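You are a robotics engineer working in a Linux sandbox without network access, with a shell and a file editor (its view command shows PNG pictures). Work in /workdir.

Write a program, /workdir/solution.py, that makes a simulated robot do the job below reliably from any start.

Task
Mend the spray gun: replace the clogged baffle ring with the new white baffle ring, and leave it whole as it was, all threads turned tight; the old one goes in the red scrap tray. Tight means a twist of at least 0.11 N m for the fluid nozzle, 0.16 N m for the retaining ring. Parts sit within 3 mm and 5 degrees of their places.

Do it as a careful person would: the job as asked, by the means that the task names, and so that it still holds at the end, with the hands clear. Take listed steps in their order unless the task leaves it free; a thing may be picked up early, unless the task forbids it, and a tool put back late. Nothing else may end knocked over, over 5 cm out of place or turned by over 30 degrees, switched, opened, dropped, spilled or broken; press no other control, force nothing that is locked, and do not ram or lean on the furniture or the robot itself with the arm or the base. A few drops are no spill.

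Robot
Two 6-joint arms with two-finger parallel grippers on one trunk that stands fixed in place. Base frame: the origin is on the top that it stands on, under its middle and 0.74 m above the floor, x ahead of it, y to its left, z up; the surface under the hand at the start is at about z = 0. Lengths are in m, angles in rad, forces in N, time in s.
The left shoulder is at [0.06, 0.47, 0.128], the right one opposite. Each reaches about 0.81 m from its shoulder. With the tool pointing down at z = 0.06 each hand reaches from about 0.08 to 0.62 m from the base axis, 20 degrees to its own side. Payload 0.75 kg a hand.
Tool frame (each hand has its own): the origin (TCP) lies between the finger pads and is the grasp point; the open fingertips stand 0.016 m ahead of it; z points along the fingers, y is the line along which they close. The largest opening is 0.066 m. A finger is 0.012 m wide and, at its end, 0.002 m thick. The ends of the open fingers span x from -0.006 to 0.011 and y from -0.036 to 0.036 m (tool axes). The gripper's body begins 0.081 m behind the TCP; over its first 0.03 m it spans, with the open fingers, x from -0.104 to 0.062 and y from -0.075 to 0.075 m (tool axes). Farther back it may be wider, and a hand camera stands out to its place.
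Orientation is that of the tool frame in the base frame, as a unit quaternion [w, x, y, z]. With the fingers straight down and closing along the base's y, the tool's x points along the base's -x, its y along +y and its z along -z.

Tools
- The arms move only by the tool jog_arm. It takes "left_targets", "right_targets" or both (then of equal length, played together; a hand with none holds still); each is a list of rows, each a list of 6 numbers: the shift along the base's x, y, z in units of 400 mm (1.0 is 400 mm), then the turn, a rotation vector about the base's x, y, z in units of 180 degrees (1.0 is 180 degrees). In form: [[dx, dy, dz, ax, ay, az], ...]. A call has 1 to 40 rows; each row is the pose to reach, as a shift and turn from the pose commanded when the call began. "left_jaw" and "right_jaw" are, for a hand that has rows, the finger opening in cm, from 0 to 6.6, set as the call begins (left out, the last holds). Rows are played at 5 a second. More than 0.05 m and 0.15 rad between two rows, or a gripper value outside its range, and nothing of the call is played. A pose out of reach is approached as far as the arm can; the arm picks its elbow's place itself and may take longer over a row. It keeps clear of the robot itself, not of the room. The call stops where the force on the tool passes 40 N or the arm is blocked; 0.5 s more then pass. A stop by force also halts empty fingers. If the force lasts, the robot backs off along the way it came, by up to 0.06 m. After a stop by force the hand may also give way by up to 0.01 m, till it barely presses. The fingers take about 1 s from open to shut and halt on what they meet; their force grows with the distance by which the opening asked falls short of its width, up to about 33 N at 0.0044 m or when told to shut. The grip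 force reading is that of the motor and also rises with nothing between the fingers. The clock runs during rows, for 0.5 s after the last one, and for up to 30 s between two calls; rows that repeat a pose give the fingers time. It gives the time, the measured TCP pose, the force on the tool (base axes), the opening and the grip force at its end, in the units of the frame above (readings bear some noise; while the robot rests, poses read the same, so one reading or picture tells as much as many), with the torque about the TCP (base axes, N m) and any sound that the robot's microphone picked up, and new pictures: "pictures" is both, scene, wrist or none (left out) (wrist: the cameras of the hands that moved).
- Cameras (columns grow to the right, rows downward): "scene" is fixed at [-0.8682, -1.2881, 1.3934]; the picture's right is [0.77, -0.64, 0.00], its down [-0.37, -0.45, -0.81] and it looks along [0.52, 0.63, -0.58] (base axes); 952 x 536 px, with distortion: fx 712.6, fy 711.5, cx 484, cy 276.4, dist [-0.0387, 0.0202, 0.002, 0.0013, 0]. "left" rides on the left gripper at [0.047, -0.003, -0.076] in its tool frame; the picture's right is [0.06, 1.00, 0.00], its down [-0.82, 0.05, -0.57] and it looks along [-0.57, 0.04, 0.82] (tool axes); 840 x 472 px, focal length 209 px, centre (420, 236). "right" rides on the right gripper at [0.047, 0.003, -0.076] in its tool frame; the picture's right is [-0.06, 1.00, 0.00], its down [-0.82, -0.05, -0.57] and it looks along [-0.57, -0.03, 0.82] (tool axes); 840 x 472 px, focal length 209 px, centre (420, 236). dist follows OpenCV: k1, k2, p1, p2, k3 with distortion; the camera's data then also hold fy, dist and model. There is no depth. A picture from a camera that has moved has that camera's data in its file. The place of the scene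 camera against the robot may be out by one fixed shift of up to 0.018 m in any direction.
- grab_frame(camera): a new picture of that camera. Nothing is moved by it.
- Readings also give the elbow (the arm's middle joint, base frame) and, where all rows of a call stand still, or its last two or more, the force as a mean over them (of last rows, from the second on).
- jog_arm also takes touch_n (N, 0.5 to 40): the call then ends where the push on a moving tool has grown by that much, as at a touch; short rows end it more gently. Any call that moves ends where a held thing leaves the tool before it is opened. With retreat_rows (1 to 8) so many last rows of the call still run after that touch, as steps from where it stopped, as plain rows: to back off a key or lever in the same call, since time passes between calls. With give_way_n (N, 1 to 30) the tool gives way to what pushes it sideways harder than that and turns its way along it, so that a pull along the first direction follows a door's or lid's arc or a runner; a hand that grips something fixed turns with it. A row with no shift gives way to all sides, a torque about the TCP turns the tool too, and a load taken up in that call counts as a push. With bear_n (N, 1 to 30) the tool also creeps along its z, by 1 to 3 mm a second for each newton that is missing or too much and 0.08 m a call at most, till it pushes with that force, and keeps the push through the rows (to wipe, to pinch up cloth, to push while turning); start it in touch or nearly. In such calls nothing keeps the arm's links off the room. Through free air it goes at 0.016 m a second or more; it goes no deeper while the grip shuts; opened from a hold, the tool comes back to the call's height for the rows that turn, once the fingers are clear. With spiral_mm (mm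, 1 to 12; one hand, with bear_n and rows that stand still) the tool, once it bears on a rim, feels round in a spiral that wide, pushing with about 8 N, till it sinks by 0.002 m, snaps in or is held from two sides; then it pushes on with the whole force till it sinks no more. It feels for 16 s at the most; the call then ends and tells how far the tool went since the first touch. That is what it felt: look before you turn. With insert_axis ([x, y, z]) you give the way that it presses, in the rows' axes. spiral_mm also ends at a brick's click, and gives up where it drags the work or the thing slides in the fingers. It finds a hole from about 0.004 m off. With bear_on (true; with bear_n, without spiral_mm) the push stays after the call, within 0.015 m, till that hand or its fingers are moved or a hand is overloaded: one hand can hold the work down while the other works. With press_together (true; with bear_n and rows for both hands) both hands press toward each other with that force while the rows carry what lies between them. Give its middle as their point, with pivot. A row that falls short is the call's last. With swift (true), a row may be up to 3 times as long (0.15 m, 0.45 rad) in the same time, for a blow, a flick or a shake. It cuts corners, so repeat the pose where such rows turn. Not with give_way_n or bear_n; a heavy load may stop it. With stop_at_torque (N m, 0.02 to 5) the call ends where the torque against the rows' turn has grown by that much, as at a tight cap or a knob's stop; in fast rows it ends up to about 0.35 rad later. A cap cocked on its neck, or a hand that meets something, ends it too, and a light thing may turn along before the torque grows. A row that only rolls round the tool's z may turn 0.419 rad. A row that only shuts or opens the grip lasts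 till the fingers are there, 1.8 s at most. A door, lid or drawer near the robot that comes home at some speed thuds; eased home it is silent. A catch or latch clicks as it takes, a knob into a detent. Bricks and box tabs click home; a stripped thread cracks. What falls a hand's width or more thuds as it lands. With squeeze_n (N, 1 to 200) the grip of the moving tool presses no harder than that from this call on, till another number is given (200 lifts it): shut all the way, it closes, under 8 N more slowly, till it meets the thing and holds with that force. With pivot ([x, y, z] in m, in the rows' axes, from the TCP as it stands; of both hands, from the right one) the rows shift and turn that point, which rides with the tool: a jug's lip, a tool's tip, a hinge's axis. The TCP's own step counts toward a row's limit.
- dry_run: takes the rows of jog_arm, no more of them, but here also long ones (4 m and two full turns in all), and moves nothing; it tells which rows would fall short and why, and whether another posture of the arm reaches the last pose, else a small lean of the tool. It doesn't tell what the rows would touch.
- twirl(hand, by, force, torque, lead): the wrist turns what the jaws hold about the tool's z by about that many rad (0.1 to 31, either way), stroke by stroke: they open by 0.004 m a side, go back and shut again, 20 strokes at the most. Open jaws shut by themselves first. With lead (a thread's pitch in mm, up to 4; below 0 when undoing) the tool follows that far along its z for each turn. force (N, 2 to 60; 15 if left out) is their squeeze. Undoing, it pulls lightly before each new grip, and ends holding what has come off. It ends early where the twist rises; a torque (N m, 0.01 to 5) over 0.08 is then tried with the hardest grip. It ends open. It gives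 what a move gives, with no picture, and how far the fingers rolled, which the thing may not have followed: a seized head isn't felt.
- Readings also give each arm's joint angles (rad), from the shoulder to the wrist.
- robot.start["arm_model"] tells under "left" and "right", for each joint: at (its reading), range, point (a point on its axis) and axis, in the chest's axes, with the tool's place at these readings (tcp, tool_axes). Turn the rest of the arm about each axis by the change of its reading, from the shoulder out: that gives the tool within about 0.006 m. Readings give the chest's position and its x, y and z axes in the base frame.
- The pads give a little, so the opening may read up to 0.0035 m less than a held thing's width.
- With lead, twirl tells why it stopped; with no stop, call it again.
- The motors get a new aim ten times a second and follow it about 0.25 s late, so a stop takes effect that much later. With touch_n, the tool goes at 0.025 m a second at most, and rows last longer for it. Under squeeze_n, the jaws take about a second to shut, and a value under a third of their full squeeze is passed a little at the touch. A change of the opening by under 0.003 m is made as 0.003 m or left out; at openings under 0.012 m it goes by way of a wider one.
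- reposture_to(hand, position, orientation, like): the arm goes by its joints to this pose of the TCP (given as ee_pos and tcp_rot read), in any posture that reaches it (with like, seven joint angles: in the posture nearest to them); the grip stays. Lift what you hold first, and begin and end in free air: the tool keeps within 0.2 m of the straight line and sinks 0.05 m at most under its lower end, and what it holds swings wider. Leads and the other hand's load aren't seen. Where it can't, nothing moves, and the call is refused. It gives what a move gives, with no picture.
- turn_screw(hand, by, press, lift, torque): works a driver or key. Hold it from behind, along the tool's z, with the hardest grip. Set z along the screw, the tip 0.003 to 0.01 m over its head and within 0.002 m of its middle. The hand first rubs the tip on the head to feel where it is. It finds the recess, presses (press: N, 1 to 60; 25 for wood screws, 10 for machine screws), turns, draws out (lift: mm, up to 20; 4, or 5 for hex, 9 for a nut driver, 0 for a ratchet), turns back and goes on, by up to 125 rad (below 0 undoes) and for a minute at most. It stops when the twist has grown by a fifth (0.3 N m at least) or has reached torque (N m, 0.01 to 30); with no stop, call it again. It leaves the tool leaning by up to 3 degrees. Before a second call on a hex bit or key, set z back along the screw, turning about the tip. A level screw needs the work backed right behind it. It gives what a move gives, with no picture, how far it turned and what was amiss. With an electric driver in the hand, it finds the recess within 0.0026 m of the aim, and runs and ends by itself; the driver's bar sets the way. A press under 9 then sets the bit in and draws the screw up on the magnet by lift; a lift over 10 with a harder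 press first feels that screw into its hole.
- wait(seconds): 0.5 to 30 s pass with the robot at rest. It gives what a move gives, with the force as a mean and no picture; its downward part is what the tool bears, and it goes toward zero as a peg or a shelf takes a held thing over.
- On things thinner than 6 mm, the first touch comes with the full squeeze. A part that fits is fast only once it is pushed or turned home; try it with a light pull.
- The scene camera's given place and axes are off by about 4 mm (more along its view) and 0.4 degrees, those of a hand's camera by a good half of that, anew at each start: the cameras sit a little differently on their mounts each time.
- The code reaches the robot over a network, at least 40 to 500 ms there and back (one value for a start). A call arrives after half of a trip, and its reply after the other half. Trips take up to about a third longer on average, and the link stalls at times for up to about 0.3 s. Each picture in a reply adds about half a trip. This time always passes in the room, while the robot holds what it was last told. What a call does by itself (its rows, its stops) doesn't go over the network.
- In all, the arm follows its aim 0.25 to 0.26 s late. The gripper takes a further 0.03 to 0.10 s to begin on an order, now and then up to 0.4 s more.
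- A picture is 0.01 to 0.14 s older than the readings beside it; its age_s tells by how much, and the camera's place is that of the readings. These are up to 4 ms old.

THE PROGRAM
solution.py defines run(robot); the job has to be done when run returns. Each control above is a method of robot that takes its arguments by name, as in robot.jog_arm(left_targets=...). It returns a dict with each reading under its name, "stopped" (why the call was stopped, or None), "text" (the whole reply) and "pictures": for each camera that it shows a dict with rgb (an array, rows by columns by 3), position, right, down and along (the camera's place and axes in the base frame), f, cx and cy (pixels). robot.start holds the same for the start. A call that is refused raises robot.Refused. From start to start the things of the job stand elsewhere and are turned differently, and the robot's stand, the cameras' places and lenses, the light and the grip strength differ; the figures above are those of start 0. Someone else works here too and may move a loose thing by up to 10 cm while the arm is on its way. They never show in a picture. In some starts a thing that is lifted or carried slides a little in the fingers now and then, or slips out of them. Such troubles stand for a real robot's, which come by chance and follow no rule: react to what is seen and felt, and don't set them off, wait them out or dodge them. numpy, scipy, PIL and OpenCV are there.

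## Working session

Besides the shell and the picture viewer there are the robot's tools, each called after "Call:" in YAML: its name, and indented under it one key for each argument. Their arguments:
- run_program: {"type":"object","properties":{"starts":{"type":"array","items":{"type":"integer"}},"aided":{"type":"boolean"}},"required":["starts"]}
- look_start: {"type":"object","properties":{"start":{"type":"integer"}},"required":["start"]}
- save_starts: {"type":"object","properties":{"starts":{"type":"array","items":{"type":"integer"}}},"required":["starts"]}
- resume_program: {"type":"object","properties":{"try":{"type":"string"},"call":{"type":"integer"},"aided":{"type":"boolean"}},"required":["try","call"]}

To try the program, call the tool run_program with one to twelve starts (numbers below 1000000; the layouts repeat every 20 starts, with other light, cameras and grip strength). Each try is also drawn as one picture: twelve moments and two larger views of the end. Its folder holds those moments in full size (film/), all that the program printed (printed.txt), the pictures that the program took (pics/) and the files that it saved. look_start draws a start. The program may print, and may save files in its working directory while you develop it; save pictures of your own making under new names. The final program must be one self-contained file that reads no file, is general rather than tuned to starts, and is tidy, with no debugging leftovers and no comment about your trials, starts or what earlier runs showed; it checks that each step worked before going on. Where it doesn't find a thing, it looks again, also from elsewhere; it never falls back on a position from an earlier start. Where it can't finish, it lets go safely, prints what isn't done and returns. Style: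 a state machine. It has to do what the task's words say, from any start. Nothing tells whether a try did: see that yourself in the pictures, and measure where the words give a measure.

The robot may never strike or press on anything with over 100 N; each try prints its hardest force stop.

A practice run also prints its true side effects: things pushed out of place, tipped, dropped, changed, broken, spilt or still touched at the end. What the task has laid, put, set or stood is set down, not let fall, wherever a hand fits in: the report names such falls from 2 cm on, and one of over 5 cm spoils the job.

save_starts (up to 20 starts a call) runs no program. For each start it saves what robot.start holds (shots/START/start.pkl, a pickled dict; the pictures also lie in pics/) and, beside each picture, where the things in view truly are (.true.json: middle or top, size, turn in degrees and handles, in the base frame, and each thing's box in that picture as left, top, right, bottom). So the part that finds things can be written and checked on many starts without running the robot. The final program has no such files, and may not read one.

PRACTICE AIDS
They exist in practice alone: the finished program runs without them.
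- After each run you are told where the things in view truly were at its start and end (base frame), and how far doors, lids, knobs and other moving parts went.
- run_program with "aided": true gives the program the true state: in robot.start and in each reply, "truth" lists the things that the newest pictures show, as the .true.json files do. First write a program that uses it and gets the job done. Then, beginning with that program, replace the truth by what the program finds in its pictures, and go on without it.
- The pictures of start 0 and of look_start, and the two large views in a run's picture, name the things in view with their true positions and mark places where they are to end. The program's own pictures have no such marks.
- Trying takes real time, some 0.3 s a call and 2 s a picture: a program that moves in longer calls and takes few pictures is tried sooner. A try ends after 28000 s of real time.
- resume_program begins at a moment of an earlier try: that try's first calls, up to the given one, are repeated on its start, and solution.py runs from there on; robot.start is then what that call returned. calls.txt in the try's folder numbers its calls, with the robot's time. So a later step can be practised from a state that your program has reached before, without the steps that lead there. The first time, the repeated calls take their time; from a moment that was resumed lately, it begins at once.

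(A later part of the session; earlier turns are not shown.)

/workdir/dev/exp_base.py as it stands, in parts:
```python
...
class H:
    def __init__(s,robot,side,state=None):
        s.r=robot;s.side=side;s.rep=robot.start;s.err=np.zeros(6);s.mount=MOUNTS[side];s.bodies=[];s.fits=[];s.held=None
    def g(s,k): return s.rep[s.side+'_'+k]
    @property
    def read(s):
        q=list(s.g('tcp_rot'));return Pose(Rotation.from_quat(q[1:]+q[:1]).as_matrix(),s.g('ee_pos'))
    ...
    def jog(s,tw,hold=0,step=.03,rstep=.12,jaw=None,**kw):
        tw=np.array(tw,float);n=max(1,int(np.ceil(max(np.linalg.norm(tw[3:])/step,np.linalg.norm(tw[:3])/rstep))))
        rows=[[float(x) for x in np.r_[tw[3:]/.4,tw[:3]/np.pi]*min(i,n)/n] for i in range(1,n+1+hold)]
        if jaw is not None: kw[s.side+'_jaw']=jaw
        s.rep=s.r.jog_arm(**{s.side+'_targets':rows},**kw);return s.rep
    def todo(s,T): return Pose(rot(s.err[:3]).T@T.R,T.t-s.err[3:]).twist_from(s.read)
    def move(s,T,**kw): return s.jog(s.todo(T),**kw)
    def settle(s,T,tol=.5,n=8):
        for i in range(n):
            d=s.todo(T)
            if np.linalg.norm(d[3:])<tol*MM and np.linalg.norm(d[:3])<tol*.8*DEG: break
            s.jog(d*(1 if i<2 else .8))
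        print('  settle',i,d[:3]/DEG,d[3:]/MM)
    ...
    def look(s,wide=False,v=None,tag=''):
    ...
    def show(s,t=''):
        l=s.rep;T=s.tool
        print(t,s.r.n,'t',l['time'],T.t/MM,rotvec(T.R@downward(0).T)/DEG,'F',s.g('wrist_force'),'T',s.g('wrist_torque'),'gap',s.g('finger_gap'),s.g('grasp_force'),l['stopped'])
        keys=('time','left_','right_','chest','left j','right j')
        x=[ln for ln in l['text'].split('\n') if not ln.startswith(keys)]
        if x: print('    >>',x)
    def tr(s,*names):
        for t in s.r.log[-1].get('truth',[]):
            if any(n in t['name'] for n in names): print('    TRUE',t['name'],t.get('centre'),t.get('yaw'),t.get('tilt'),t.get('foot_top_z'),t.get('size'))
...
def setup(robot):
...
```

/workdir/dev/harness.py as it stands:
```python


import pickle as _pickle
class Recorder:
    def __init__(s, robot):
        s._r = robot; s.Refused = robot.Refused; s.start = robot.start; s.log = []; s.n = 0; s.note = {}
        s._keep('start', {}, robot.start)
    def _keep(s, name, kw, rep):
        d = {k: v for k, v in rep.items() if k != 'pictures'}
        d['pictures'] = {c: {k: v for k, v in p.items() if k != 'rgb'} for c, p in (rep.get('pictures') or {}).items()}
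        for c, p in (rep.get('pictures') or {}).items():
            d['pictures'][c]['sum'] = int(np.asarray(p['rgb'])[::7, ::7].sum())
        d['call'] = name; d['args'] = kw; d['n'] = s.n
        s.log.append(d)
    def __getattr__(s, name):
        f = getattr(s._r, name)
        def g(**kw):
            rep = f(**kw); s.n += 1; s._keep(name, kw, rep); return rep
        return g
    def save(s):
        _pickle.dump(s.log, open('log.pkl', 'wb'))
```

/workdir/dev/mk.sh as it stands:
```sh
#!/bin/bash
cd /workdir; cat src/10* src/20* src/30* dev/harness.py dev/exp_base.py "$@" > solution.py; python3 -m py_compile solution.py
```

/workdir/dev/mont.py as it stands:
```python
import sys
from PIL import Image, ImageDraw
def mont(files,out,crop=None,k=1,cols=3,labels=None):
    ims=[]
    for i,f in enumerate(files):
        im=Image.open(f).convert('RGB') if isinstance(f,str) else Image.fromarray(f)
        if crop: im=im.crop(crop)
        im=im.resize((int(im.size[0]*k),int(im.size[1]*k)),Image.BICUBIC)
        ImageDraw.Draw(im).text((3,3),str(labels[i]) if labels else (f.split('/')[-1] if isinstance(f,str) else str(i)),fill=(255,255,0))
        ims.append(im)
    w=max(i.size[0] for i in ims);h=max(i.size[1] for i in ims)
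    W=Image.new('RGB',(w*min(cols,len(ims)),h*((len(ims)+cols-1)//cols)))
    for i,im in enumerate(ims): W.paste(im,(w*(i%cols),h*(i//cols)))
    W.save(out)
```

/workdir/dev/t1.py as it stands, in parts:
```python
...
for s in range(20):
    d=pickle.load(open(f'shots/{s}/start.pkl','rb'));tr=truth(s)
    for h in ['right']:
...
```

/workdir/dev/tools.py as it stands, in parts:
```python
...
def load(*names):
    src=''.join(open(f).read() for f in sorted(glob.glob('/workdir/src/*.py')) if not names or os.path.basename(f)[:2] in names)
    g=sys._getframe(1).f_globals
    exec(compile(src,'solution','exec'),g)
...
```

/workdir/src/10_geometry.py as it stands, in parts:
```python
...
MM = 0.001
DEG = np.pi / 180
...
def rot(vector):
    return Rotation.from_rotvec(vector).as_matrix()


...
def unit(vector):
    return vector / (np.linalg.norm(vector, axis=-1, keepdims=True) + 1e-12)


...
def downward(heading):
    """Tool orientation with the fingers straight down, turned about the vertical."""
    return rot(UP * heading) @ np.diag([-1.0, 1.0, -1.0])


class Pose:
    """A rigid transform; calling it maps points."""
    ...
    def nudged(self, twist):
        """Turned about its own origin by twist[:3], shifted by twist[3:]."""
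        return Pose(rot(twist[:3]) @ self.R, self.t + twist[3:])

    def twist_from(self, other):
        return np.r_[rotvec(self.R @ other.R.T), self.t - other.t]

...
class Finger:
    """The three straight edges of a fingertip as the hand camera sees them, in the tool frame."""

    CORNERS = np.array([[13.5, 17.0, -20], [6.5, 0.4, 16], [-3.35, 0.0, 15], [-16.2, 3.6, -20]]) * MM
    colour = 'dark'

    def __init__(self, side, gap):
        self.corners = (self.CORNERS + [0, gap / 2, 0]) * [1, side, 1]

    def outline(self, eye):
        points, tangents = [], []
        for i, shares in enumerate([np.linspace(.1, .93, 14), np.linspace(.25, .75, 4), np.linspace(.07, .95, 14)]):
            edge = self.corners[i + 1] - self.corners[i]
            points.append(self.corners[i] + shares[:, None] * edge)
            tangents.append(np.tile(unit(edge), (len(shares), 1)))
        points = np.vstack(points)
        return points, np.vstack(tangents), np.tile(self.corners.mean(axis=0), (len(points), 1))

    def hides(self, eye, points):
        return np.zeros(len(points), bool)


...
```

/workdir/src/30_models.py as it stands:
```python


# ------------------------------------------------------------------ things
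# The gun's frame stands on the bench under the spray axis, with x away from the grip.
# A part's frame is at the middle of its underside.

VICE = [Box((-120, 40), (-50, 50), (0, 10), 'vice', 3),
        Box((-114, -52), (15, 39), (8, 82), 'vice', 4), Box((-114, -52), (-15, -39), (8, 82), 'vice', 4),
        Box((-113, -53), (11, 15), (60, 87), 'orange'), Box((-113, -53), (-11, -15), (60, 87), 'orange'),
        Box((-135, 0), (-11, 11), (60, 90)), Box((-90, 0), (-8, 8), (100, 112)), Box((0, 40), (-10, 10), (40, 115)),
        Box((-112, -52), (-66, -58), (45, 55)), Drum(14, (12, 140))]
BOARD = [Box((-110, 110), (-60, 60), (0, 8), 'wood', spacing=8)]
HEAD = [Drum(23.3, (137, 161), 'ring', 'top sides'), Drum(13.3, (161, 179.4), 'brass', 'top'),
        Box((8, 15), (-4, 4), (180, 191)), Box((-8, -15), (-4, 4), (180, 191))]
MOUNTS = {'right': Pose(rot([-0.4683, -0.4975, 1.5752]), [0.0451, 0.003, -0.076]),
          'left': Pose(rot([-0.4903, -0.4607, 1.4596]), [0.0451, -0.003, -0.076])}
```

```bash
cd /workdir; cat > dev/kin.py <<'E'
class Arm:
    def __init__(s,start,side):
        m=start['arm_model'][side];k=[0,1,3,4,5,6];s.k=k
        s.at=np.array(m['at'])[k];s.pt=np.array(m['point'])[k]+start['chest position'];s.ax=unit(np.array(m['axis'],float)[k])
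        u,_,v=np.linalg.svd(np.array(m['tool_axes']).T);s.home=Pose(u@v,np.array(m['tcp'])+start['chest position'])
    def fk(s,q):
        P=Pose();A=[];O=[]
        for d,p,a in zip(q-s.at,s.pt,s.ax):
            A.append(P.R@a);O.append(P(p));R=rot(a*d);P=P@Pose(R,p-R@p)
        T=P@s.home;A=np.array(A)
        return T,np.c_[A,np.cross(A,T.t-np.array(O))].T
    def ik(s,T,q):
        for i in range(6):
            P,J=s.fk(q);q=q+np.linalg.solve(J,T.twist_from(P))
        return q
def readpose(d,h):
    q=list(d[h+'_tcp_rot']);return Pose(Rotation.from_quat(q[1:]+q[:1]).as_matrix(),d[h+'_ee_pos'])
E
cat > dev/t2.py <<'E'
from tools import *
load('10');exec(open('dev/kin.py').read())
L=pickle.load(open(sys.argv[1]+'/log.pkl','rb'));h='right'
A=Arm(L[0],h);cmd=readpose(L[0],h)
np.set_printoptions(precision=1,suppress=True,linewidth=200)
for d in L[1:28]:
    if d['call']=='grab_frame': continue
    a=d['args']
    if h+'_targets' in a:
        r=np.array(a[h+'_targets'][-1]);cmd=cmd.nudged(np.r_[r[3:]*np.pi,r[:3]*.4])
    q=np.array(d[h+'_joint angles'])[A.k];T,J=A.fk(q);R=readpose(d,h)
    qr=A.ik(R,q);qc=A.ik(cmd,q);tau=J.T@np.r_[d[h+'_wrist_torque'],d[h+'_wrist_force']]
    print(d['n'],'fk-read',(T.t-R.t)*1e3,'cmd-read mm',(cmd.t-R.t)*1e3,'dq mrad',(qc-qr)*1e3,'tau*10',tau*10)
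print([k for k in L[3]],L[3]['text'])
print([d['text'] for d in L if d['call']=='twirl'][0])
E
python3 dev/t2.py runs/004_start9
```

```text
1 fk-read [ 0.1 -0.3  0.1] cmd-read mm [ 0.1 -0.3 -0.1] dq mrad [ 0.8 -0.4  0.9 -2.9  0.2  1.8] tau*10 [-3.3 -2.2  1.5 -2.3  2.5  0.6]
2 fk-read [ 0.  -0.2  0.5] cmd-read mm [ 1.8  3.4 -0.2] dq mrad [ -1.4  21.6 -35.3   0.   13.8   6.6] tau*10 [-1.7 23.5 45.9  0.2 32.9 -0.5]
4 fk-read [ 0.1 -0.1  0.3] cmd-read mm [-0.6 -0.8  7.8] dq mrad [ -1.2 -19.3   4.9   4.5  -8.3   1.6] tau*10 [ -1.5  -5.1 -49.1  -1.2 -42.6   0.1]
5 fk-read [ 0.2 -0.   0.4] cmd-read mm [-0.9  0.2  7.5] dq mrad [ -1.   -7.9 -12.8   7.    6.2  -3.7] tau*10 [  0.1  -8.7 -47.6  -0.9 -37.6   0. ]
6 fk-read [0. 0. 0.] cmd-read mm [0.4 2.2 5.5] dq mrad [ -1.3  -0.  -18.2   5.2   2.7  -5.1] tau*10 [-0.6 19.2 31.1 -1.5 16.3  0.6]
7 fk-read [-0.1 -0.2 -0.2] cmd-read mm [1.  3.1 1.4] dq mrad [ -2.3   8.5 -18.2   6.    1.7  -5.7] tau*10 [-2.4 20.3 41.5 -2.4 25.9  0.7]
8 fk-read [-0.1 -0.3  0.2] cmd-read mm [ 1.2  2.7 -1.7] dq mrad [ -2.1  16.9 -21.2   3.7   9.8  -3.8] tau*10 [ 1.7 -0.1 16.6 -0.4 17.4  0.4]
9 fk-read [-0.  -0.   0.7] cmd-read mm [ 1.6  2.9 -0.3] dq mrad [ -1.8  15.3 -23.4   1.5   8.6  -4.3] tau*10 [ 2.3 14.2 39.8  0.4 27.4 -0. ]
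11 fk-read [0.1 0.  0. ] cmd-read mm [1.  1.1 0.8] dq mrad [-2.2  4.5 -9.7  2.6  3.1 -0.1] tau*10 [  5.8 -17.1 -28.1   3.  -14.9  -0.8]
12 fk-read [ 0.2  0.1 -0.5] cmd-read mm [0.6 0.1 4.3] dq mrad [-3.5 -5.6 -5.5  5.6  0.7  1.7] tau*10 [ -1.5 -12.1 -35.7   0.7 -24.3  -0.4]
13 fk-read [0.1 0.3 0.6] cmd-read mm [ 0.3 -0.3  7.9] dq mrad [ -4.4 -12.8  -5.9   8.7  -0.   -0.7] tau*10 [  1.9 -11.8 -45.9   0.7 -33.8  -0.2]
14 fk-read [-0.2 -0.2  0. ] cmd-read mm [ 0.5 -0.7 10.1] dq mrad [ -5.3 -13.3 -12.6   9.2   6.6  -4.4] tau*10 [  3.7   7.  -25.1   0.8 -27.7   0.2]
15 fk-read [-0.3 -0.2 -0.5] cmd-read mm [ 1.   0.2 12.1] dq mrad [ -6.1 -15.  -16.6  10.2   4.   -7.7] tau*10 [ 2.9 25.   7.4  0.1 -9.   0.2]
16 fk-read [-0.1 -0.4 -0. ] cmd-read mm [ 1.1  1.  13.1] dq mrad [ -4.  -14.7 -20.5   6.1   3.   -0.8] tau*10 [ 2.2 19.4  2.1  0.3 -7.7  0.5]
17 fk-read [0.1 0.3 0.2] cmd-read mm [ 0.9  1.1 12.8] dq mrad [ -2.2 -13.2 -21.8   2.8   3.9   0.1] tau*10 [ 1.3 28.9 18.4 -0.3 -0.2 -0.1]
19 fk-read [-0.5  0.4  0.3] cmd-read mm [0.8 0.3 8.3] dq mrad [ -0.2 -12.3  -8.2  -2.7   2.4   0.8] tau*10 [ -3.8  -5.9 -45.7   0.1 -34.    0.5]
21 fk-read [ 0.3 -0.2 -0.3] cmd-read mm [0.1 1.  4.3] dq mrad [ -0.6  -0.5 -13.4   2.4   9.2   2. ] tau*10 [ -0.9  -7.5 -32.2   0.4 -21.   -0.5]
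22 fk-read [ 0.  -0.1  0.1] cmd-read mm [-0.3  2.2  1.3] dq mrad [ -0.6  11.8 -22.8   6.4  17.   -2.2] tau*10 [-3.6 -8.1 -4.4 -2.8 -0.9 -0.5]
23 fk-read [0.2 0.2 0.3] cmd-read mm [1.  4.3 1.2] dq mrad [ -1.4  12.2 -23.2   5.7   5.4  -2.3] tau*10 [ 2.2 12.1 42.3 -0.6 27.3 -0. ]
24 fk-read [0.2 0.  0.2] cmd-read mm [1.2 3.8 1.4] dq mrad [ -2.4  12.9 -24.8   6.5   9.5  -3.4] tau*10 [ 4.2 -2.8  9.   0.5 10.7 -0.2]
27 fk-read [ 0.3 -0.1  0.8] cmd-read mm [1.2 3.3 1.4] dq mrad [ -2.7  11.1 -22.    6.5   8.5  -3.8] tau*10 [ 1.6 -1.1 24.8  0.6 20.7 -0. ]
['stopped', 'text', 'taken', 'truth', 'pictures', 'call', 'args', 'n', 'fit', 'tag'] taken
time: 87.4
left_ee_pos: [0.2471, 0.4219, 0.3047]
left_tcp_rot: [-0.001, -0.001, 1.0, -0.005]
left_wrist_force: [0.4, -1.2, -0.4]
left_mean force: [0.31, -0.22, 0.02]
left_wrist_torque: [0.0, -0.03, 0.0]
left_finger_gap: 0.0661
left_grasp_force: 0.1
left_joint angles: [0.243, -0.511, 0.0, 1.792, 0.01, 1.859, 0.246]
left_elbow: [-0.0321, 0.4931, 0.419]
right_ee_pos: [0.209, -0.0224, 0.168]
right_tcp_rot: [-0.015, 0.88, 0.474, -0.005]
right_wrist_force: [-2.2, -6.6, -2.3]
right_mean force: [-2.36, -6.32, -3.04]
right_wrist_torque: [0.26, 0.03, 0.01]
right_finger_gap: 0.0661
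right_grasp_force: 0.0
right_joint angles: [1.237, 0.391, 0.0, 1.229, 0.03, 1.508, -2.894]
right_elbow: [0.1159, -0.3101, 0.3829]
chest position: [-0.0, -0.0, 0.1281]
chest axes: [[1.0, 0.0, 0.0], [0.0, 1.0, 0.0], [0.0, 0.0, 1.0]]
fingers rolled: -2.478
strokes: 5
```

```bash
cd /workdir; python3 - <<'E'
s=open('dev/exp_base.py').read()
s=s.replace("s.held=None\n","s.held=None;s.cmd=s.read\n",1)
s=s.replace("s.rep=s.r.jog_arm(**{s.side+'_targets':rows},**kw);return s.rep","""s.rep=s.r.jog_arm(**{s.side+'_targets':rows},**kw)
        s.cmd=s.read if s.rep['stopped'] else s.cmd.nudged(tw)
        return s.rep
    def roll(s,a,dz=0,rstep=.3,**kw): return s.jog(np.r_[s.cmd.R[:,2]*a,0,0,dz],rstep=rstep,**kw)
    def q(s,t=''):
        d=s.cmd.twist_from(s.read);print(t,s.r.n,'read',s.read.t/MM,'q',s.g('joint angles'),'cmd-read',d[:3]/DEG,d[3:]/MM,'F',s.g('wrist_force'),s.g('wrist_torque'),s.rep['stopped'])""")
open('dev/exp_base.py','w').write(s)
E
cat > dev/e4.py <<'E'
def experiment(r):
    h,G=setup(r)
    at=lambda z,a=0:Pose(downward(a),G([0,0,z*MM]))
    h.settle(at(225),1);h.q()
    for a in [1.3,-1.3,-1.3,-1.3,2.6]:
        h.roll(a);h.q('roll')
    for i in range(3):
        h.rep=r.wait(seconds=2);h.q('wait')
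    print(r.dry_run(right_targets=[[0,0,0,0,0,0]])['text'])
    print(r.dry_run(right_targets=[[2,0,0,0,0,0]])['text'])
    # dither
    for amp in [12,8]:
        rows=[]
        for i in range(16):
            k=amp*MM*(1-i/16)*(-1)**i
            rows.append([k/.4*.7,k/.4*.3,k/.4,k*2/np.pi*.5,k*2/np.pi*.5,0])
        rows.append([0]*6)
        h.rep=r.jog_arm(right_targets=rows);h.q('dither')
    for dz in [-3]*6+[3]*6:
        h.jog([0,0,0,0,0,dz*MM]);h.q('dz')
    T=h.read;q=Rotation.from_matrix(T.R).as_quat()
    h.rep=r.reposture_to(hand='right',position=list(T.t),orientation=[q[3],q[0],q[1],q[2]],like=h.g('joint angles'));h.cmd=T;h.q('repost');h.show()
    h.roll(1.3);h.q('roll')
    h.roll(-1.3);h.q('roll')
    h.jog([0,0,0,0,0,-.01],step=.002,touch_n=3);h.q('touch');h.show()
    h.jog([0,0,0,0,0,.01],step=.002,touch_n=3);h.q('touch');h.show()
    h.jog([0,0,0,0,0,-.01],step=.002,touch_n=6);h.q('touch');h.show()
    h.jog([0,0,0,0,0,0],hold=8,bear_n=3);h.q('bear');h.show()
E
dev/mk.sh dev/e4.py
```

```text
(no output)
```

Call:
run_program:
  starts: [9]
  aided: true

```text
start 9: the program ran to its end; ended at 50 s after 36 calls; force stops 0; side effects: none; picture: runs/005_start9/film.png
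truly, at the start (base frame, m): spray gun vice middle [0.196, 0.033, 0.083], turned -83.0 degrees; white baffle ring middle [0.27, -0.223, 0.019], turned -99.0 degrees; brass air cap middle [0.21, -0.021, 0.173], turned -83.0 degrees; fluid nozzle middle [0.21, -0.021, 0.167], turned -83.0 degrees; retaining ring middle [0.21, -0.021, 0.149], turned -83.0 degrees; red scrap tray inside top [0.232, 0.271, 0.004], turned -106.0 degrees; spray gun leaflet middle [0.496, -0.059, 0.133], turned -97.0 degrees; gun parts board middle [0.238, -0.293, 0.011], turned -99.0 degrees; red scrap tray middle [0.232, 0.271, 0.014], turned -106.0 degrees
truly, at the end (base frame, m): spray gun vice middle [0.196, 0.033, 0.083], turned -83.0 degrees; white baffle ring middle [0.27, -0.223, 0.019], turned -99.0 degrees; brass air cap middle [0.21, -0.021, 0.173], turned -83.0 degrees; fluid nozzle middle [0.21, -0.021, 0.167], turned -83.0 degrees; retaining ring middle [0.21, -0.021, 0.149], turned -83.0 degrees; red scrap tray inside top [0.232, 0.271, 0.004], turned -106.0 degrees; spray gun leaflet middle [0.496, -0.059, 0.133], turned -97.0 degrees; gun parts board middle [0.238, -0.293, 0.011], turned -99.0 degrees; red scrap tray middle [0.232, 0.271, 0.014], turned -106.0 degrees
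] F [0.6, 2.6, 4.8] T [-0.15, 0.02, -0.01] gap 0.0661 0.1 None
roll 31 read [213.7 -25.4 219.7] q [1.229, 0.408, 0.0, 1.028, 0.021, 1.709, 2.548] cmd-read [ 0.83 -0.21 -0.3 ] [ 0.  -0.4  6.6] F [-0.9, -1.1, 0.1] [0.1, -0.11, 0.0] None
roll 32 read [214.2 -26.6 219.6] q [1.227, 0.408, 0.0, 1.028, 0.021, 1.714, 1.257] cmd-read [ 1.15 -0.24  0.33] [-0.5  0.8  6.7] F [-2.4, -8.4, -3.7] [0.2, -0.03, 0.02] None
touch 33 read [214.1 -27.  218.1] q [1.227, 0.41, 0.0, 1.033, 0.021, 1.712, 1.255] cmd-read [0. 0. 0.] [0. 0. 0.] F [-3.6, -9.3, -5.3] [0.28, -0.06, 0.01] stopped in row 4 (right hand): the force on the tool changed by as much as was asked; the commanded pose now lies on the row's line, as far along as the tool got
 33 t 44.8 [210.1  -24.45 216.53] [-0.75  0.17 -0.12] F [-3.6, -9.3, -5.3] T [0.28, -0.06, 0.01] gap 0.0661 0.0 stopped in row 4 (right hand): the force on the tool changed by as much as was asked; the commanded pose now lies on the row's line, as far along as the tool got
    >> ["stopped in row 4 (right hand): the force on the tool changed by as much as was asked; the commanded pose now lies on the row's line, as far along as the tool got"]
touch 34 read [214.5 -25.9 221.4] q [1.227, 0.41, 0.0, 1.023, 0.021, 1.716, 1.255] cmd-read [0. 0. 0.] [0. 0. 0.] F [2.7, 8.9, 5.6] [-0.22, 0.11, 0.05] stopped in row 3 (right hand): the force on the tool changed by as much as was asked; the commanded pose now lies on the row's line, as far along as the tool got
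 34 t 45.9 [210.5  -23.35 219.83] [-0.4   0.06 -0.12] F [2.7, 8.9, 5.6] T [-0.22, 0.11, 0.05] gap 0.0661 0.1 stopped in row 3 (right hand): the force on the tool changed by as much as was asked; the commanded pose now lies on the row's line, as far along as the tool got
    >> ["stopped in row 3 (right hand): the force on the tool changed by as much as was asked; the commanded pose now lies on the row's line, as far along as the tool got"]
touch 35 read [214.2 -25.3 210.4] q [1.229, 0.41, 0.0, 1.059, 0.021, 1.681, 1.255] cmd-read [ 0.11 -0.   -0.  ] [ 0.3 -0.6  1. ] F [3.8, 9.6, 5.9] [-0.22, 0.12, 0.0] None
 35 t 47.5 [210.2  -22.75 208.83] [-0.52  0.06 -0.12] F [3.8, 9.6, 5.9] T [-0.22, 0.12, 0.0] gap 0.0661 0.1 None
bear 36 read [213.8 -25.2 189.6] q [1.229, 0.408, 0.0, 1.129, 0.021, 1.62, 1.255] cmd-read [ 0.46 -0.12 -0.  ] [ 0.7 -0.7 21.8] F [5.0, 13.9, 5.1] [-0.18, 0.1, 0.02] None
 36 t 49.9 [209.8  -22.65 188.03] [-0.86  0.17 -0.13] F [5.0, 13.9, 5.1] T [-0.18, 0.1, 0.02] gap 0.0661 0.0 None
```

```bash
cd /workdir; d=$(ls -d runs/* | tail -1); echo $d; head -c 5500 $d/printed.txt
```

```text
runs/005_start9
look  3 at [204.3  -22.15 268.53] err [-0.4  -1.08  1.37] [-4.    2.55 -1.57] [(87, 127), (84, 86)]
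  settle 2 [-0.28  0.28  0.24] [-0.    0.15 -0.43]
 5 read [214.  -23.7 227. ] q [1.23, 0.41, 0.0, 1.0, 0.019, 1.723, 1.262] cmd-read [1.03 0.09 0.11] [-0.1  -0.5   7.54] F [6.4, 19.1, 6.7] [-0.25, -0.05, -0.01] None
roll 6 read [213.6 -26.4 228.8] q [1.234, 0.41, 0.0, 0.997, 0.007, 1.738, 2.553] cmd-read [ 1.85  0.5  -0.52] [0.3  2.2  5.74] F [-1.2, -3.6, -3.1] [-0.07, -0.05, -0.02] None
roll 7 read [213.6 -23.4 228.3] q [1.23, 0.408, 0.0, 0.998, 0.021, 1.723, 1.265] cmd-read [ 0.69 -0.02  0.34] [ 0.3  -0.8   6.24] F [4.5, 16.5, 7.0] [-0.23, 0.14, 0.02] None
roll 8 read [212.8 -25.4 229. ] q [1.222, 0.408, 0.0, 0.998, 0.042, 1.735, -0.044] cmd-read [ 0.84 -1.2   0.06] [1.1  1.2  5.54] F [-1.7, -4.4, -4.8] [0.11, -0.16, -0.01] None
roll 9 read [212.7 -26.8 234.6] q [1.222, 0.417, 0.0, 0.965, 0.038, 1.768, -1.339] cmd-read [ 1.42 -1.42  0.33] [ 1.2   2.6  -0.06] F [-5.7, -15.6, -8.3] [0.22, 0.01, -0.01] None
roll 10 read [215.  -23.2 225.7] q [1.227, 0.412, 0.0, 1.004, 0.023, 1.719, 1.253] cmd-read [ 0.91 -0.13 -0.23] [-1.1  -1.    8.84] F [7.1, 17.4, 7.4] [-0.19, 0.12, 0.02] None
wait 11 read [214.9 -23.4 225.5] q [1.227, 0.41, 0.0, 1.005, 0.023, 1.717, 1.257] cmd-read [ 0.91 -0.14  0.11] [-1.   -0.8   9.04] F [6.2, 16.5, 5.9] [-0.2, 0.03, 0.0] None
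wait 12 read [214.7 -23.7 225.8] q [1.227, 0.41, 0.0, 1.007, 0.023, 1.717, 1.257] cmd-read [ 0.91 -0.14  0.11] [-0.8  -0.5   8.74] F [5.7, 13.9, 3.7] [-0.17, 0.01, 0.03] None
wait 13 read [214.5 -24.  226.1] q [1.227, 0.408, 0.0, 1.009, 0.023, 1.716, 1.257] cmd-read [ 0.8  -0.14  0.11] [-0.6  -0.2   8.44] F [4.8, 12.9, 5.0] [-0.17, 0.02, -0.03] None
every row is in reach
right hand would fall short: row 1 (row 1: the arm is stretched; short by 0.669 m and 0.0 rad; no clear posture reaches the last pose from here)
dither 16 read [214.1 -24.8 226.6] q [1.229, 0.405, 0.0, 1.012, 0.021, 1.716, 1.26] cmd-read [ 0.91 -0.14  0.11] [-0.2   0.6   7.94] F [0.6, 1.8, -2.6] [0.19, -0.16, -0.08] None
dither 17 read [214.4 -24.7 228.3] q [1.229, 0.401, 0.0, 1.011, 0.021, 1.716, 1.253] cmd-read [ 0.57 -0.01 -0.23] [-0.5   0.5   6.24] F [1.7, 5.3, 0.4] [-0.03, -0.1, 0.0] None
dz 18 read [214.4 -24.  226.9] q [1.229, 0.401, 0.0, 1.016, 0.021, 1.707, 1.253] cmd-read [ 0.46  0.1  -0.23] [-0.5  -0.2   4.64] F [4.9, 13.7, 7.5] [-0.26, -0.02, 0.02] None
dz 19 read [214.2 -24.1 222.1] q [1.229, 0.401, 0.0, 1.033, 0.021, 1.695, 1.253] cmd-read [ 0.57 -0.01 -0.23] [-0.3  -0.1   6.44] F [6.5, 15.7, 6.0] [-0.23, -0.01, -0.02] None
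dz 20 read [214.3 -23.8 217.9] q [1.229, 0.401, 0.0, 1.047, 0.021, 1.682, 1.253] cmd-read [ 0.68 -0.02 -0.12] [-0.4  -0.4   7.64] F [5.8, 16.4, 5.4] [-0.28, -0.02, 0.03] None
dz 21 read [214.1 -24.  213.9] q [1.229, 0.401, 0.0, 1.061, 0.023, 1.67, 1.253] cmd-read [ 0.8  -0.13 -0.12] [-0.2  -0.2   8.64] F [6.7, 18.4, 5.5] [-0.26, 0.01, -0.01] None
dz 22 read [214.3 -23.8 210.8] q [1.229, 0.4, 0.0, 1.073, 0.023, 1.66, 1.253] cmd-read [ 0.8  -0.13 -0.12] [-0.4  -0.4   8.74] F [7.0, 17.1, 5.4] [-0.27, -0.01, 0.05] None
dz 23 read [214.3 -23.9 207.1] q [1.229, 0.4, 0.0, 1.086, 0.023, 1.649, 1.253] cmd-read [ 0.91 -0.13 -0.23] [-0.4  -0.3   9.44] F [7.1, 19.1, 5.2] [-0.26, 0.01, -0.03] None
dz 24 read [214.1 -24.4 207.2] q [1.229, 0.4, 0.0, 1.086, 0.023, 1.651, 1.253] cmd-read [ 1.03 -0.13 -0.24] [-0.2   0.2  12.34] F [3.3, 7.1, -1.9] [0.19, -0.17, 0.02] None
dz 25 read [213.9 -25.2 209.6] q [1.229, 0.4, 0.0, 1.079, 0.023, 1.663, 1.253] cmd-read [ 1.25 -0.25 -0.24] [-0.    1.   12.94] F [0.2, -0.9, -5.3] [0.17, -0.14, -0.02] None
dz 26 read [213.8 -25.1 215. ] q [1.229, 0.4, 0.0, 1.059, 0.023, 1.677, 1.253] cmd-read [ 1.02 -0.25 -0.24] [ 0.1   0.9  10.54] F [-1.1, -5.0, -6.9] [0.21, -0.16, -0.01] None
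dz 27 read [213.6 -25.3 218.7] q [1.229, 0.398, 0.0, 1.049, 0.023, 1.688, 1.253] cmd-read [ 0.91 -0.13 -0.23] [0.3  1.1  9.84] F [-1.7, -4.6, -6.2] [0.22, -0.13, -0.03] None
dz 28 read [213.6 -25.3 223.4] q [1.229, 0.398, 0.0, 1.033, 0.023, 1.7, 1.253] cmd-read [ 0.8  -0.13 -0.23] [0.3  1.1  8.14] F [-2.1, -6.9, -7.0] [0.2, -0.17, 0.0] None
dz 29 read [213.7 -25.8 226.3] q [1.229, 0.398, 0.0, 1.025, 0.023, 1.709, 1.253] cmd-read [ 0.8  -0.13 -0.23] [0.2  1.6  8.24] F [-1.7, -6.8, -7.1] [0.22, -0.15, 0.02] None
repost 30 read [213.6 -25.7 224.3] q [1.229, 0.403, 0.0, 1.021, 0.021, 1.714, 1.253] cmd-read [ 0.46 -0.12 -0.01] [ 0.1 -0.1  2. ] F [0.6, 2.6, 4.8] [-0.15, 0.02, -0.01] None
 30 t 40.4 [209.6  -23.15 222.73] [0.05 0.07 0.11] F [0.6, 2.6, 4.8] T [-0.15, 0.02, -0.01] gap 0.0661 0.1 None
roll 31 read [213.7 -25.4 219.7] q [1.229, 0.408, 0.0, 1.028, 0.021, 1.709, 2.548] cmd-read [ 0.83 -0.21 -0.3 ] [ 0.  -0.4  6.6] F [-0.9, -1.1, 0.1] [0.1, -0.11, 0.0] None
roll 32 read [214.2 -26.6 219.6] q [1.227, 0.408, 0.0, 1.028, 0.021, 1.714, 1.257] cmd-read [ 1.15 -0.24  0.33] [-0.5  0.8  6.7] F [-2.4, -8.4, -3.7] [0.2, -0.03, 0.02] None
touch 33 read [214.1 -27.  218.1] q [1.227, 0.41, 0.0, 1.033, 0.021, 1.712, 1.255] cmd-read [0. 0. 0.] [0. 0. 0.] F [-3.6, -9.3, -5.3] [0.28, -0.06, 0.01] stopped in row 4 (right hand): the force on the tool changed by as much as was asked; the commanded pose now lies on the row's line, as far along as the tool got
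 33 t 44.8 [210.1  -24.45 216.53] [-0.75  0.17 -0.12] F [-3.6, -9.3, -5.3] T [0.28, -0.06, 0.01] gap 0.0661 0.0 stopped in row 4 (right hand): the force on the tool changed by as much as was asked; the commanded pose now lies
```

```bash
cd /workdir; python3 - <<'E'
import pickle
print([ (d['right_tcp_rot'],d['left_tcp_rot']) for d in [pickle.load(open(f'shots/{s}/start.pkl','rb')) for s in (1,2,3,10,15)]])
s=open('src/10_geometry.py').read()
s=s.replace("[[13.5, 17.0, -20], [6.5, 0.4, 16], [-3.35, 0.0, 15], [-16.2, 3.6, -20]]","[[15.4, 17.0, -20], [8.4, 0.4, 16], [-1.45, 0.0, 15], [-14.3, 3.6, -20]]")
open('src/10_geometry.py','w').write(s)
s=open('src/30_models.py').read().replace('0.0451','0.047');open('src/30_models.py','w').write(s)
s=open('dev/exp_base.py').read()
s=s.replace("s.cmd=s.read\n","s.cmd=Pose(downward(0),s.read.t)\n",1)
s=s.replace("s.cmd=s.read if s.rep['stopped'] else s.cmd.nudged(tw)","""st=s.rep['stopped'] or ''
        if 'measured one' in st: s.cmd=s.read
        elif st:
            a=tw[:3];done=s.read.twist_from(r0)[:3]@unit(a) if np.linalg.norm(a)>.05 else 0
            s.cmd=Pose(rot(unit(a)*done)@s.cmd.R,s.read.t)
        else: s.cmd=s.cmd.nudged(tw)""")
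s=s.replace("tw=np.array(tw,float);","r0=s.read;tw=np.array(tw,float);")
open('dev/exp_base.py','w').write(s)
E
cat > dev/e5.py <<'E'
def experiment(r):
    h,G=setup(r)
    at=lambda z,a=0:Pose(downward(a*DEG),G([0,0,z*MM]))
    h.settle(at(215),1);h.look(True);h.settle(at(215),1);h.look(tag='sweep')
    for a in [60,-60,-60,-60,-60,-40]:
        h.roll(a*DEG);h.q('roll');h.look(tag='sweep')
    h.roll(220*DEG)
    h.move(at(170),step=.015);h.look();h.settle(at(158));h.look();h.settle(at(158));h.look();h.show('pre')
    h.roll(60*DEG);h.q()
    for i in range(3):
        h.jog(np.zeros(6),jaw=0,squeeze_n=25);h.q('grip')
        for k in range(3):
            h.roll(-90*DEG,dz=.4*MM,rstep=.2);h.q('turn');h.look(tag='turn');h.tr('retain','cap')
        h.jog(np.zeros(6),jaw=5.8);h.roll(270*DEG,rstep=.4);h.q('back')
E
dev/mk.sh dev/e5.py; cat > dev/last.sh <<'E'
#!/bin/bash
cd /workdir; ls -d runs/* | tail -${1:-1}
E
chmod +x dev/last.sh
```

```text
[([-0.003, -0.002, 1.0, -0.007], [-0.004, 0.003, 1.0, 0.007]), ([-0.004, -0.002, 1.0, -0.005], [-0.007, 0.0, 1.0, 0.001]), ([-0.005, -0.001, 1.0, -0.001], [-0.004, 0.001, 1.0, 0.006]), ([-0.005, 0.0, 1.0, -0.003], [-0.006, 0.0, 1.0, 0.001]), ([-0.006, -0.001, 1.0, -0.001], [-0.004, 0.002, 1.0, 0.004])]
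```

Call:
run_program:
  starts: [9,11,14]
  aided: true

```text
start 9: the program ran to its end; ended at 72 s after 67 calls; force stops 0; side effects: none; picture: runs/006_start9/film.png
truly, at the start (base frame, m): spray gun vice middle [0.196, 0.033, 0.083], turned -83.0 degrees; white baffle ring middle [0.27, -0.223, 0.019], turned -99.0 degrees; brass air cap middle [0.21, -0.021, 0.173], turned -83.0 degrees; fluid nozzle middle [0.21, -0.021, 0.167], turned -83.0 degrees; retaining ring middle [0.21, -0.021, 0.149], turned -83.0 degrees; red scrap tray inside top [0.232, 0.271, 0.004], turned -106.0 degrees; spray gun leaflet middle [0.496, -0.059, 0.133], turned -97.0 degrees; gun parts board middle [0.238, -0.293, 0.011], turned -99.0 degrees; red scrap tray middle [0.232, 0.271, 0.014], turned -106.0 degrees
truly, at the end (base frame, m): spray gun vice middle [0.196, 0.033, 0.083], turned -83.0 degrees; white baffle ring middle [0.27, -0.223, 0.019], turned -99.0 degrees; brass air cap middle [0.21, -0.021, 0.173], turned -83.0 degrees; fluid nozzle middle [0.21, -0.021, 0.167], turned -83.0 degrees; retaining ring middle [0.21, -0.021, 0.153], turned 3.0 degrees; red scrap tray inside top [0.232, 0.271, 0.004], turned -106.0 degrees; spray gun leaflet middle [0.496, -0.059, 0.133], turned -97.0 degrees; gun parts board middle [0.238, -0.293, 0.011], turned -99.0 degrees; red scrap tray middle [0.232, 0.271, 0.014], turned -106.0 degrees
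21, 0.173] -83.0 0 [0.154, 0.191] [0.033, 0.033, 0.037]
    TRUE retaining ring [0.21, -0.021, 0.151] 4.0 0 [0.139, 0.163] [0.047, 0.047, 0.024]
turn 55 read [211.2 -21.9 164.2] q [1.236, 0.403, 0.0, 1.223, 0.023, 1.513, -2.379] cmd-read [ 1.4  -0.23  0.37] [0.84 2.21 2.66] F [-1.2, -0.8, 0.9] [-0.32, 0.11, -0.05] None
look turn 56 at [211.95 -19.45 159.83] err [-0.98 -1.13  2.25] [ 0.75  2.45 -4.37] [(67, 105), (27, 27)]
    TRUE brass air cap [0.21, -0.021, 0.173] -83.0 0 [0.154, 0.191] [0.033, 0.033, 0.037]
    TRUE retaining ring [0.21, -0.021, 0.152] 94.0 0 [0.14, 0.164] [0.047, 0.047, 0.024]
back 58 read [212.1 -20.8 164.7] q [1.234, 0.403, 0.0, 1.222, 0.026, 1.506, 2.316] cmd-read [ 0.95 -0.18 -0.4 ] [-0.06  1.11  2.16] F [2.2, 3.9, 1.6] [0.08, 0.05, 0.01] None
grip 59 read [208.7 -20.6 164. ] q [1.239, 0.403, 0.0, 1.223, 0.026, 1.51, 2.32] cmd-read [ 1.15 -0.29 -0.66] [3.34 0.91 2.86] F [-0.5, 1.2, 0.2] [-0.02, 0.0, 0.02] None
turn 60 read [207.8 -23.6 164.3] q [1.239, 0.398, 0.0, 1.23, 0.03, 1.515, 0.757] cmd-read [ 1.5  -0.67 -0.11] [4.24 3.91 2.96] F [-1.1, 1.5, 1.2] [-0.06, -0.26, -0.09] None
look turn 61 at [206.99 -22.77 160.46] err [-0.37 -1.34  2.31] [-0.81  0.83 -3.84] [(56, 93), (37, 43)]
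    TRUE brass air cap [0.21, -0.021, 0.173] -83.0 0 [0.154, 0.191] [0.033, 0.033, 0.037]
    TRUE retaining ring [0.21, -0.021, 0.152] -177.0 0 [0.14, 0.164] [0.047, 0.047, 0.024]
turn 62 read [210.5 -24.7 164.7] q [1.234, 0.398, 0.0, 1.23, 0.026, 1.517, -0.812] cmd-read [ 1.55 -0.55  0.25] [1.54 5.01 2.96] F [-3.3, -10.3, -1.9] [-0.24, -0.06, -0.05] None
look turn 63 at [211.77 -23.65 160.44] err [-0.64 -0.83  2.22] [ 1.27  1.05 -4.26] [(56, 85), (0, 0)]
    TRUE brass air cap [0.21, -0.021, 0.173] -83.0 0 [0.154, 0.191] [0.033, 0.033, 0.037]
    TRUE retaining ring [0.21, -0.021, 0.152] -87.0 0 [0.14, 0.164] [0.047, 0.047, 0.024]
turn 64 read [211.6 -21.8 165. ] q [1.236, 0.405, 0.0, 1.218, 0.021, 1.515, -2.382] cmd-read [ 1.37 -0.12  0.26] [0.44 2.11 3.06] F [-2.9, -9.2, -1.9] [0.12, -0.1, -0.06] None
look turn 65 at [212.91 -18.79 160.96] err [-1.   -0.93  2.3 ] [ 1.31  3.01 -4.04] [(66, 106), (27, 27)]
    TRUE brass air cap [0.21, -0.021, 0.173] -83.0 0 [0.154, 0.191] [0.033, 0.033, 0.037]
    TRUE retaining ring [0.21, -0.021, 0.153] 3.0 0 [0.141, 0.165] [0.047, 0.047, 0.024]
back 67 read [212.  -21.9 163.2] q [1.234, 0.405, 0.0, 1.223, 0.024, 1.51, 2.313] cmd-read [ 1.27 -0.1  -0.82] [0.04 2.21 4.86] F [-0.5, -1.7, -2.4] [0.26, 0.01, 0.02] None

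start 11: the program ran to its end; ended at 81 s after 76 calls; force stops 0; side effects: none; picture: runs/006_start11/film.png
truly, at the start (base frame, m): spray gun vice middle [0.264, 0.028, 0.083], turned -89.0 degrees; white baffle ring middle [0.315, -0.162, 0.019], turned -96.0 degrees; brass air cap middle [0.272, -0.027, 0.173], turned -89.0 degrees; fluid nozzle middle [0.272, -0.027, 0.167], turned -89.0 degrees; retaining ring middle [0.272, -0.027, 0.149], turned -89.0 degrees; red scrap tray inside top [0.303, 0.315, 0.004], turned -112.0 degrees; gun parts board middle [0.288, -0.235, 0.011], turned -96.0 degrees; red scrap tray middle [0.303, 0.315, 0.014], turned -112.0 degrees; spray gun leaflet middle [0.529, -0.114, 0.133], turned -103.0 degrees
truly, at the end (base frame, m): spray gun vice middle [0.264, 0.028, 0.083], turned -89.0 degrees; white baffle ring middle [0.315, -0.162, 0.019], turned -96.0 degrees; brass air cap middle [0.272, -0.027, 0.173], turned -89.0 degrees; fluid nozzle middle [0.272, -0.027, 0.167], turned -89.0 degrees; retaining ring middle [0.272, -0.027, 0.153], turned -4.0 degrees; red scrap tray inside top [0.303, 0.315, 0.004], turned -112.0 degrees; gun parts board middle [0.288, -0.235, 0.011], turned -96.0 degrees; spray gun leaflet middle [0.529, -0.114, 0.133], turned -103.0 degrees; red scrap tray middle [0.303, 0.315, 0.014], turned -112.0 degrees
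0.027, 0.173] -89.0 0 [0.154, 0.191] [0.033, 0.033, 0.037]
    TRUE retaining ring [0.272, -0.027, 0.151] -2.0 0 [0.139, 0.163] [0.047, 0.047, 0.024]
turn 64 read [278.4 -33.5 160.1] q [1.117, 0.51, 0.0, 1.065, -0.026, 1.618, -2.513] cmd-read [ 1.35 -0.35  0.35] [0.26 1.6  4.82] F [-1.8, -4.4, -6.0] [0.02, -0.29, -0.01] None
look turn 65 at [271.79 -26.93 157.35] err [2.76 0.55 1.43] [-6.61  6.57 -2.75] [(64, 98), (32, 33)]
    TRUE brass air cap [0.272, -0.027, 0.173] -89.0 0 [0.154, 0.191] [0.033, 0.033, 0.037]
    TRUE retaining ring [0.272, -0.027, 0.152] 88.0 0 [0.14, 0.164] [0.047, 0.047, 0.024]
back 67 read [277.7 -32.4 159.8] q [1.119, 0.51, 0.0, 1.065, -0.023, 1.614, 2.185] cmd-read [ 1.16 -0.46 -0.5 ] [0.96 0.5  5.12] F [5.2, 9.7, 3.2] [-0.17, 0.12, 0.0] None
grip 68 read [278.3 -33.6 160.1] q [1.117, 0.508, 0.0, 1.068, -0.024, 1.616, 2.187] cmd-read [ 1.26 -0.52 -0.4 ] [0.36 1.7  4.82] F [5.8, 11.0, 6.2] [-0.4, 0.25, 0.01] None
turn 69 read [278.4 -33.5 160.3] q [1.115, 0.508, 0.0, 1.066, -0.023, 1.616, 0.628] cmd-read [ 1.16 -0.52  0.35] [0.26 1.6  5.02] F [4.0, 8.5, 2.6] [-0.48, 0.03, -0.06] None
look turn 70 at [271.7  -27.74 158.61] err [3.25 0.34 1.54] [-6.7   5.76 -1.69] [(57, 87), (49, 49)]
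    TRUE brass air cap [0.272, -0.027, 0.173] -89.0 0 [0.154, 0.191] [0.033, 0.033, 0.037]
    TRUE retaining ring [0.272, -0.027, 0.152] 176.0 0 [0.14, 0.164] [0.047, 0.047, 0.024]
turn 71 read [278.1 -33.3 160.7] q [1.117, 0.51, 0.0, 1.063, -0.023, 1.621, -0.942] cmd-read [ 1.35 -0.57  0.26] [0.56 1.4  5.02] F [0.4, -1.6, -4.3] [0.02, -0.08, -0.09] None
look turn 72 at [272.48 -28.76 159.58] err [3.79 0.79 1.33] [-5.62  4.54 -1.12] [(52, 74), (10, 11)]
    TRUE brass air cap [0.272, -0.027, 0.173] -89.0 0 [0.154, 0.191] [0.033, 0.033, 0.037]
    TRUE retaining ring [0.272, -0.027, 0.152] -94.0 0 [0.14, 0.164] [0.047, 0.047, 0.024]
turn 73 read [278.1 -33.4 161. ] q [1.119, 0.51, 0.0, 1.063, -0.028, 1.621, -2.515] cmd-read [ 1.46 -0.33  0.13] [0.56 1.5  5.12] F [-0.3, 0.6, -0.1] [-0.2, -0.17, -0.07] None
look turn 74 at [271.61 -27.02 158.17] err [2.83 0.52 1.29] [-6.49  6.38 -2.83] [(61, 98), (33, 33)]
    TRUE brass air cap [0.272, -0.027, 0.173] -89.0 0 [0.154, 0.191] [0.033, 0.033, 0.037]
    TRUE retaining ring [0.272, -0.027, 0.153] -4.0 0 [0.141, 0.165] [0.047, 0.047, 0.024]
back 76 read [277.6 -32.7 161.6] q [1.119, 0.51, 0.0, 1.061, -0.023, 1.621, 2.182] cmd-read [ 1.26 -0.52 -0.82] [1.06 0.8  4.52] F [4.8, 9.1, 3.5] [-0.15, 0.17, 0.02] None

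start 14: the program ran to its end; ended at 97 s after 79 calls; force stops 0; side effects: none; picture: runs/006_start14/film.png
truly, at the start (base frame, m): spray gun vice middle [0.229, -0.06, 0.083], turned -53.0 degrees; white baffle ring middle [0.32, -0.22, 0.019], turned -90.0 degrees; brass air cap middle [0.267, -0.1, 0.173], turned -53.0 degrees; fluid nozzle middle [0.267, -0.1, 0.167], turned -53.0 degrees; retaining ring middle [0.267, -0.1, 0.149], turned -53.0 degrees; red scrap tray inside top [0.279, 0.224, 0.004], turned -83.0 degrees; spray gun leaflet middle [0.517, -0.115, 0.133], turned -79.0 degrees; gun parts board middle [0.3, -0.295, 0.011], turned -90.0 degrees; red scrap tray middle [0.279, 0.224, 0.014], turned -83.0 degrees
truly, at the end (base frame, m): spray gun vice middle [0.229, -0.06, 0.083], turned -53.0 degrees; white baffle ring middle [0.32, -0.22, 0.019], turned -90.0 degrees; brass air cap middle [0.268, -0.1, 0.173], turned -53.0 degrees; fluid nozzle middle [0.268, -0.1, 0.167], turned -53.0 degrees; retaining ring middle [0.268, -0.1, 0.153], turned 41.0 degrees; red scrap tray inside top [0.279, 0.224, 0.004], turned -83.0 degrees; spray gun leaflet middle [0.517, -0.115, 0.133], turned -79.0 degrees; gun parts board middle [0.3, -0.295, 0.011], turned -90.0 degrees; red scrap tray middle [0.279, 0.224, 0.014], turned -83.0 degrees
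.1, 0.173] -53.0 0 [0.154, 0.191] [0.033, 0.033, 0.037]
    TRUE retaining ring [0.267, -0.1, 0.151] 38.0 0 [0.139, 0.163] [0.047, 0.047, 0.024]
turn 67 read [266.2 -98.1 164.9] q [1.072, 0.223, 0.0, 1.491, -0.017, 1.408, -2.697] cmd-read [ 1.75 -1.16  0.13] [4.52 2.38 5.48] F [0.6, 0.0, 0.4] [0.18, 0.21, -0.05] None
look turn 68 at [ 266.81 -100.66  164.87] err [-0.03  2.03 -6.47] [ 0.61 -2.56 -0.03] [(57, 95), (40, 40)]
    TRUE brass air cap [0.268, -0.1, 0.173] -53.0 0 [0.154, 0.191] [0.033, 0.033, 0.037]
    TRUE retaining ring [0.268, -0.1, 0.152] 128.0 0 [0.14, 0.164] [0.047, 0.047, 0.024]
back 70 read [268.7 -97.8 165.3] q [1.07, 0.222, 0.0, 1.491, -0.021, 1.401, 2.0] cmd-read [ 1.47 -0.77 -0.69] [2.02 2.08 5.08] F [0.4, 0.3, -1.9] [0.07, -0.11, 0.01] None
grip 71 read [267.8 -98.1 165.4] q [1.072, 0.222, 0.0, 1.491, -0.023, 1.403, 2.012] cmd-read [ 1.61 -0.73 -0.01] [2.92 2.38 4.98] F [3.2, 7.1, 2.6] [-0.32, 0.4, -0.07] None
turn 72 read [268.2 -96.8 165.8] q [1.072, 0.222, 0.0, 1.491, -0.019, 1.4, 0.447] cmd-read [ 1.13 -0.76  0.34] [2.52 1.08 4.98] F [1.7, 5.1, -0.5] [-0.21, 0.0, -0.01] None
look turn 73 at [ 266.65 -100.13  165.62] err [ 0.1   1.46 -6.13] [-1.55 -3.33 -0.18] [(52, 108), (58, 58)]
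    TRUE brass air cap [0.268, -0.1, 0.173] -53.0 0 [0.154, 0.191] [0.033, 0.033, 0.037]
    TRUE retaining ring [0.268, -0.1, 0.152] -141.0 0 [0.14, 0.164] [0.047, 0.047, 0.024]
turn 74 read [267.  -96.8 166.1] q [1.072, 0.222, 0.0, 1.491, -0.014, 1.401, -1.127] cmd-read [ 1.04 -1.09  0.22] [3.72 1.08 5.08] F [-2.9, -3.6, -0.8] [0.18, 0.11, -0.09] None
look turn 75 at [266.66 -99.99 164.88] err [ 0.17  1.87 -6.24] [-0.34 -3.19 -1.22] [(52, 82), (13, 13)]
    TRUE brass air cap [0.268, -0.1, 0.173] -53.0 0 [0.154, 0.191] [0.033, 0.033, 0.037]
    TRUE retaining ring [0.268, -0.1, 0.152] -50.0 0 [0.14, 0.164] [0.047, 0.047, 0.024]
turn 76 read [267.  -97.8 166.4] q [1.07, 0.222, 0.0, 1.489, -0.016, 1.407, -2.695] cmd-read [ 1.38 -1.17  0.48] [3.72 2.08 5.18] F [-2.5, -1.9, -3.7] [0.33, 0.05, -0.01] None
look turn 77 at [ 267.65 -100.34  166.5 ] err [-0.11  2.01 -5.95] [ 0.65 -2.54  0.1 ] [(54, 92), (40, 40)]
    TRUE brass air cap [0.268, -0.1, 0.173] -53.0 0 [0.154, 0.191] [0.033, 0.033, 0.037]
    TRUE retaining ring [0.268, -0.1, 0.153] 41.0 0 [0.141, 0.165] [0.047, 0.047, 0.024]
back 79 read [269.3 -97.7 167.1] q [1.07, 0.22, 0.0, 1.487, -0.024, 1.403, 2.004] cmd-read [ 1.31 -0.56 -0.53] [1.42 1.98 4.48] F [-0.2, -0.1, -1.4] [0.0, -0.09, 0.03] None
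```

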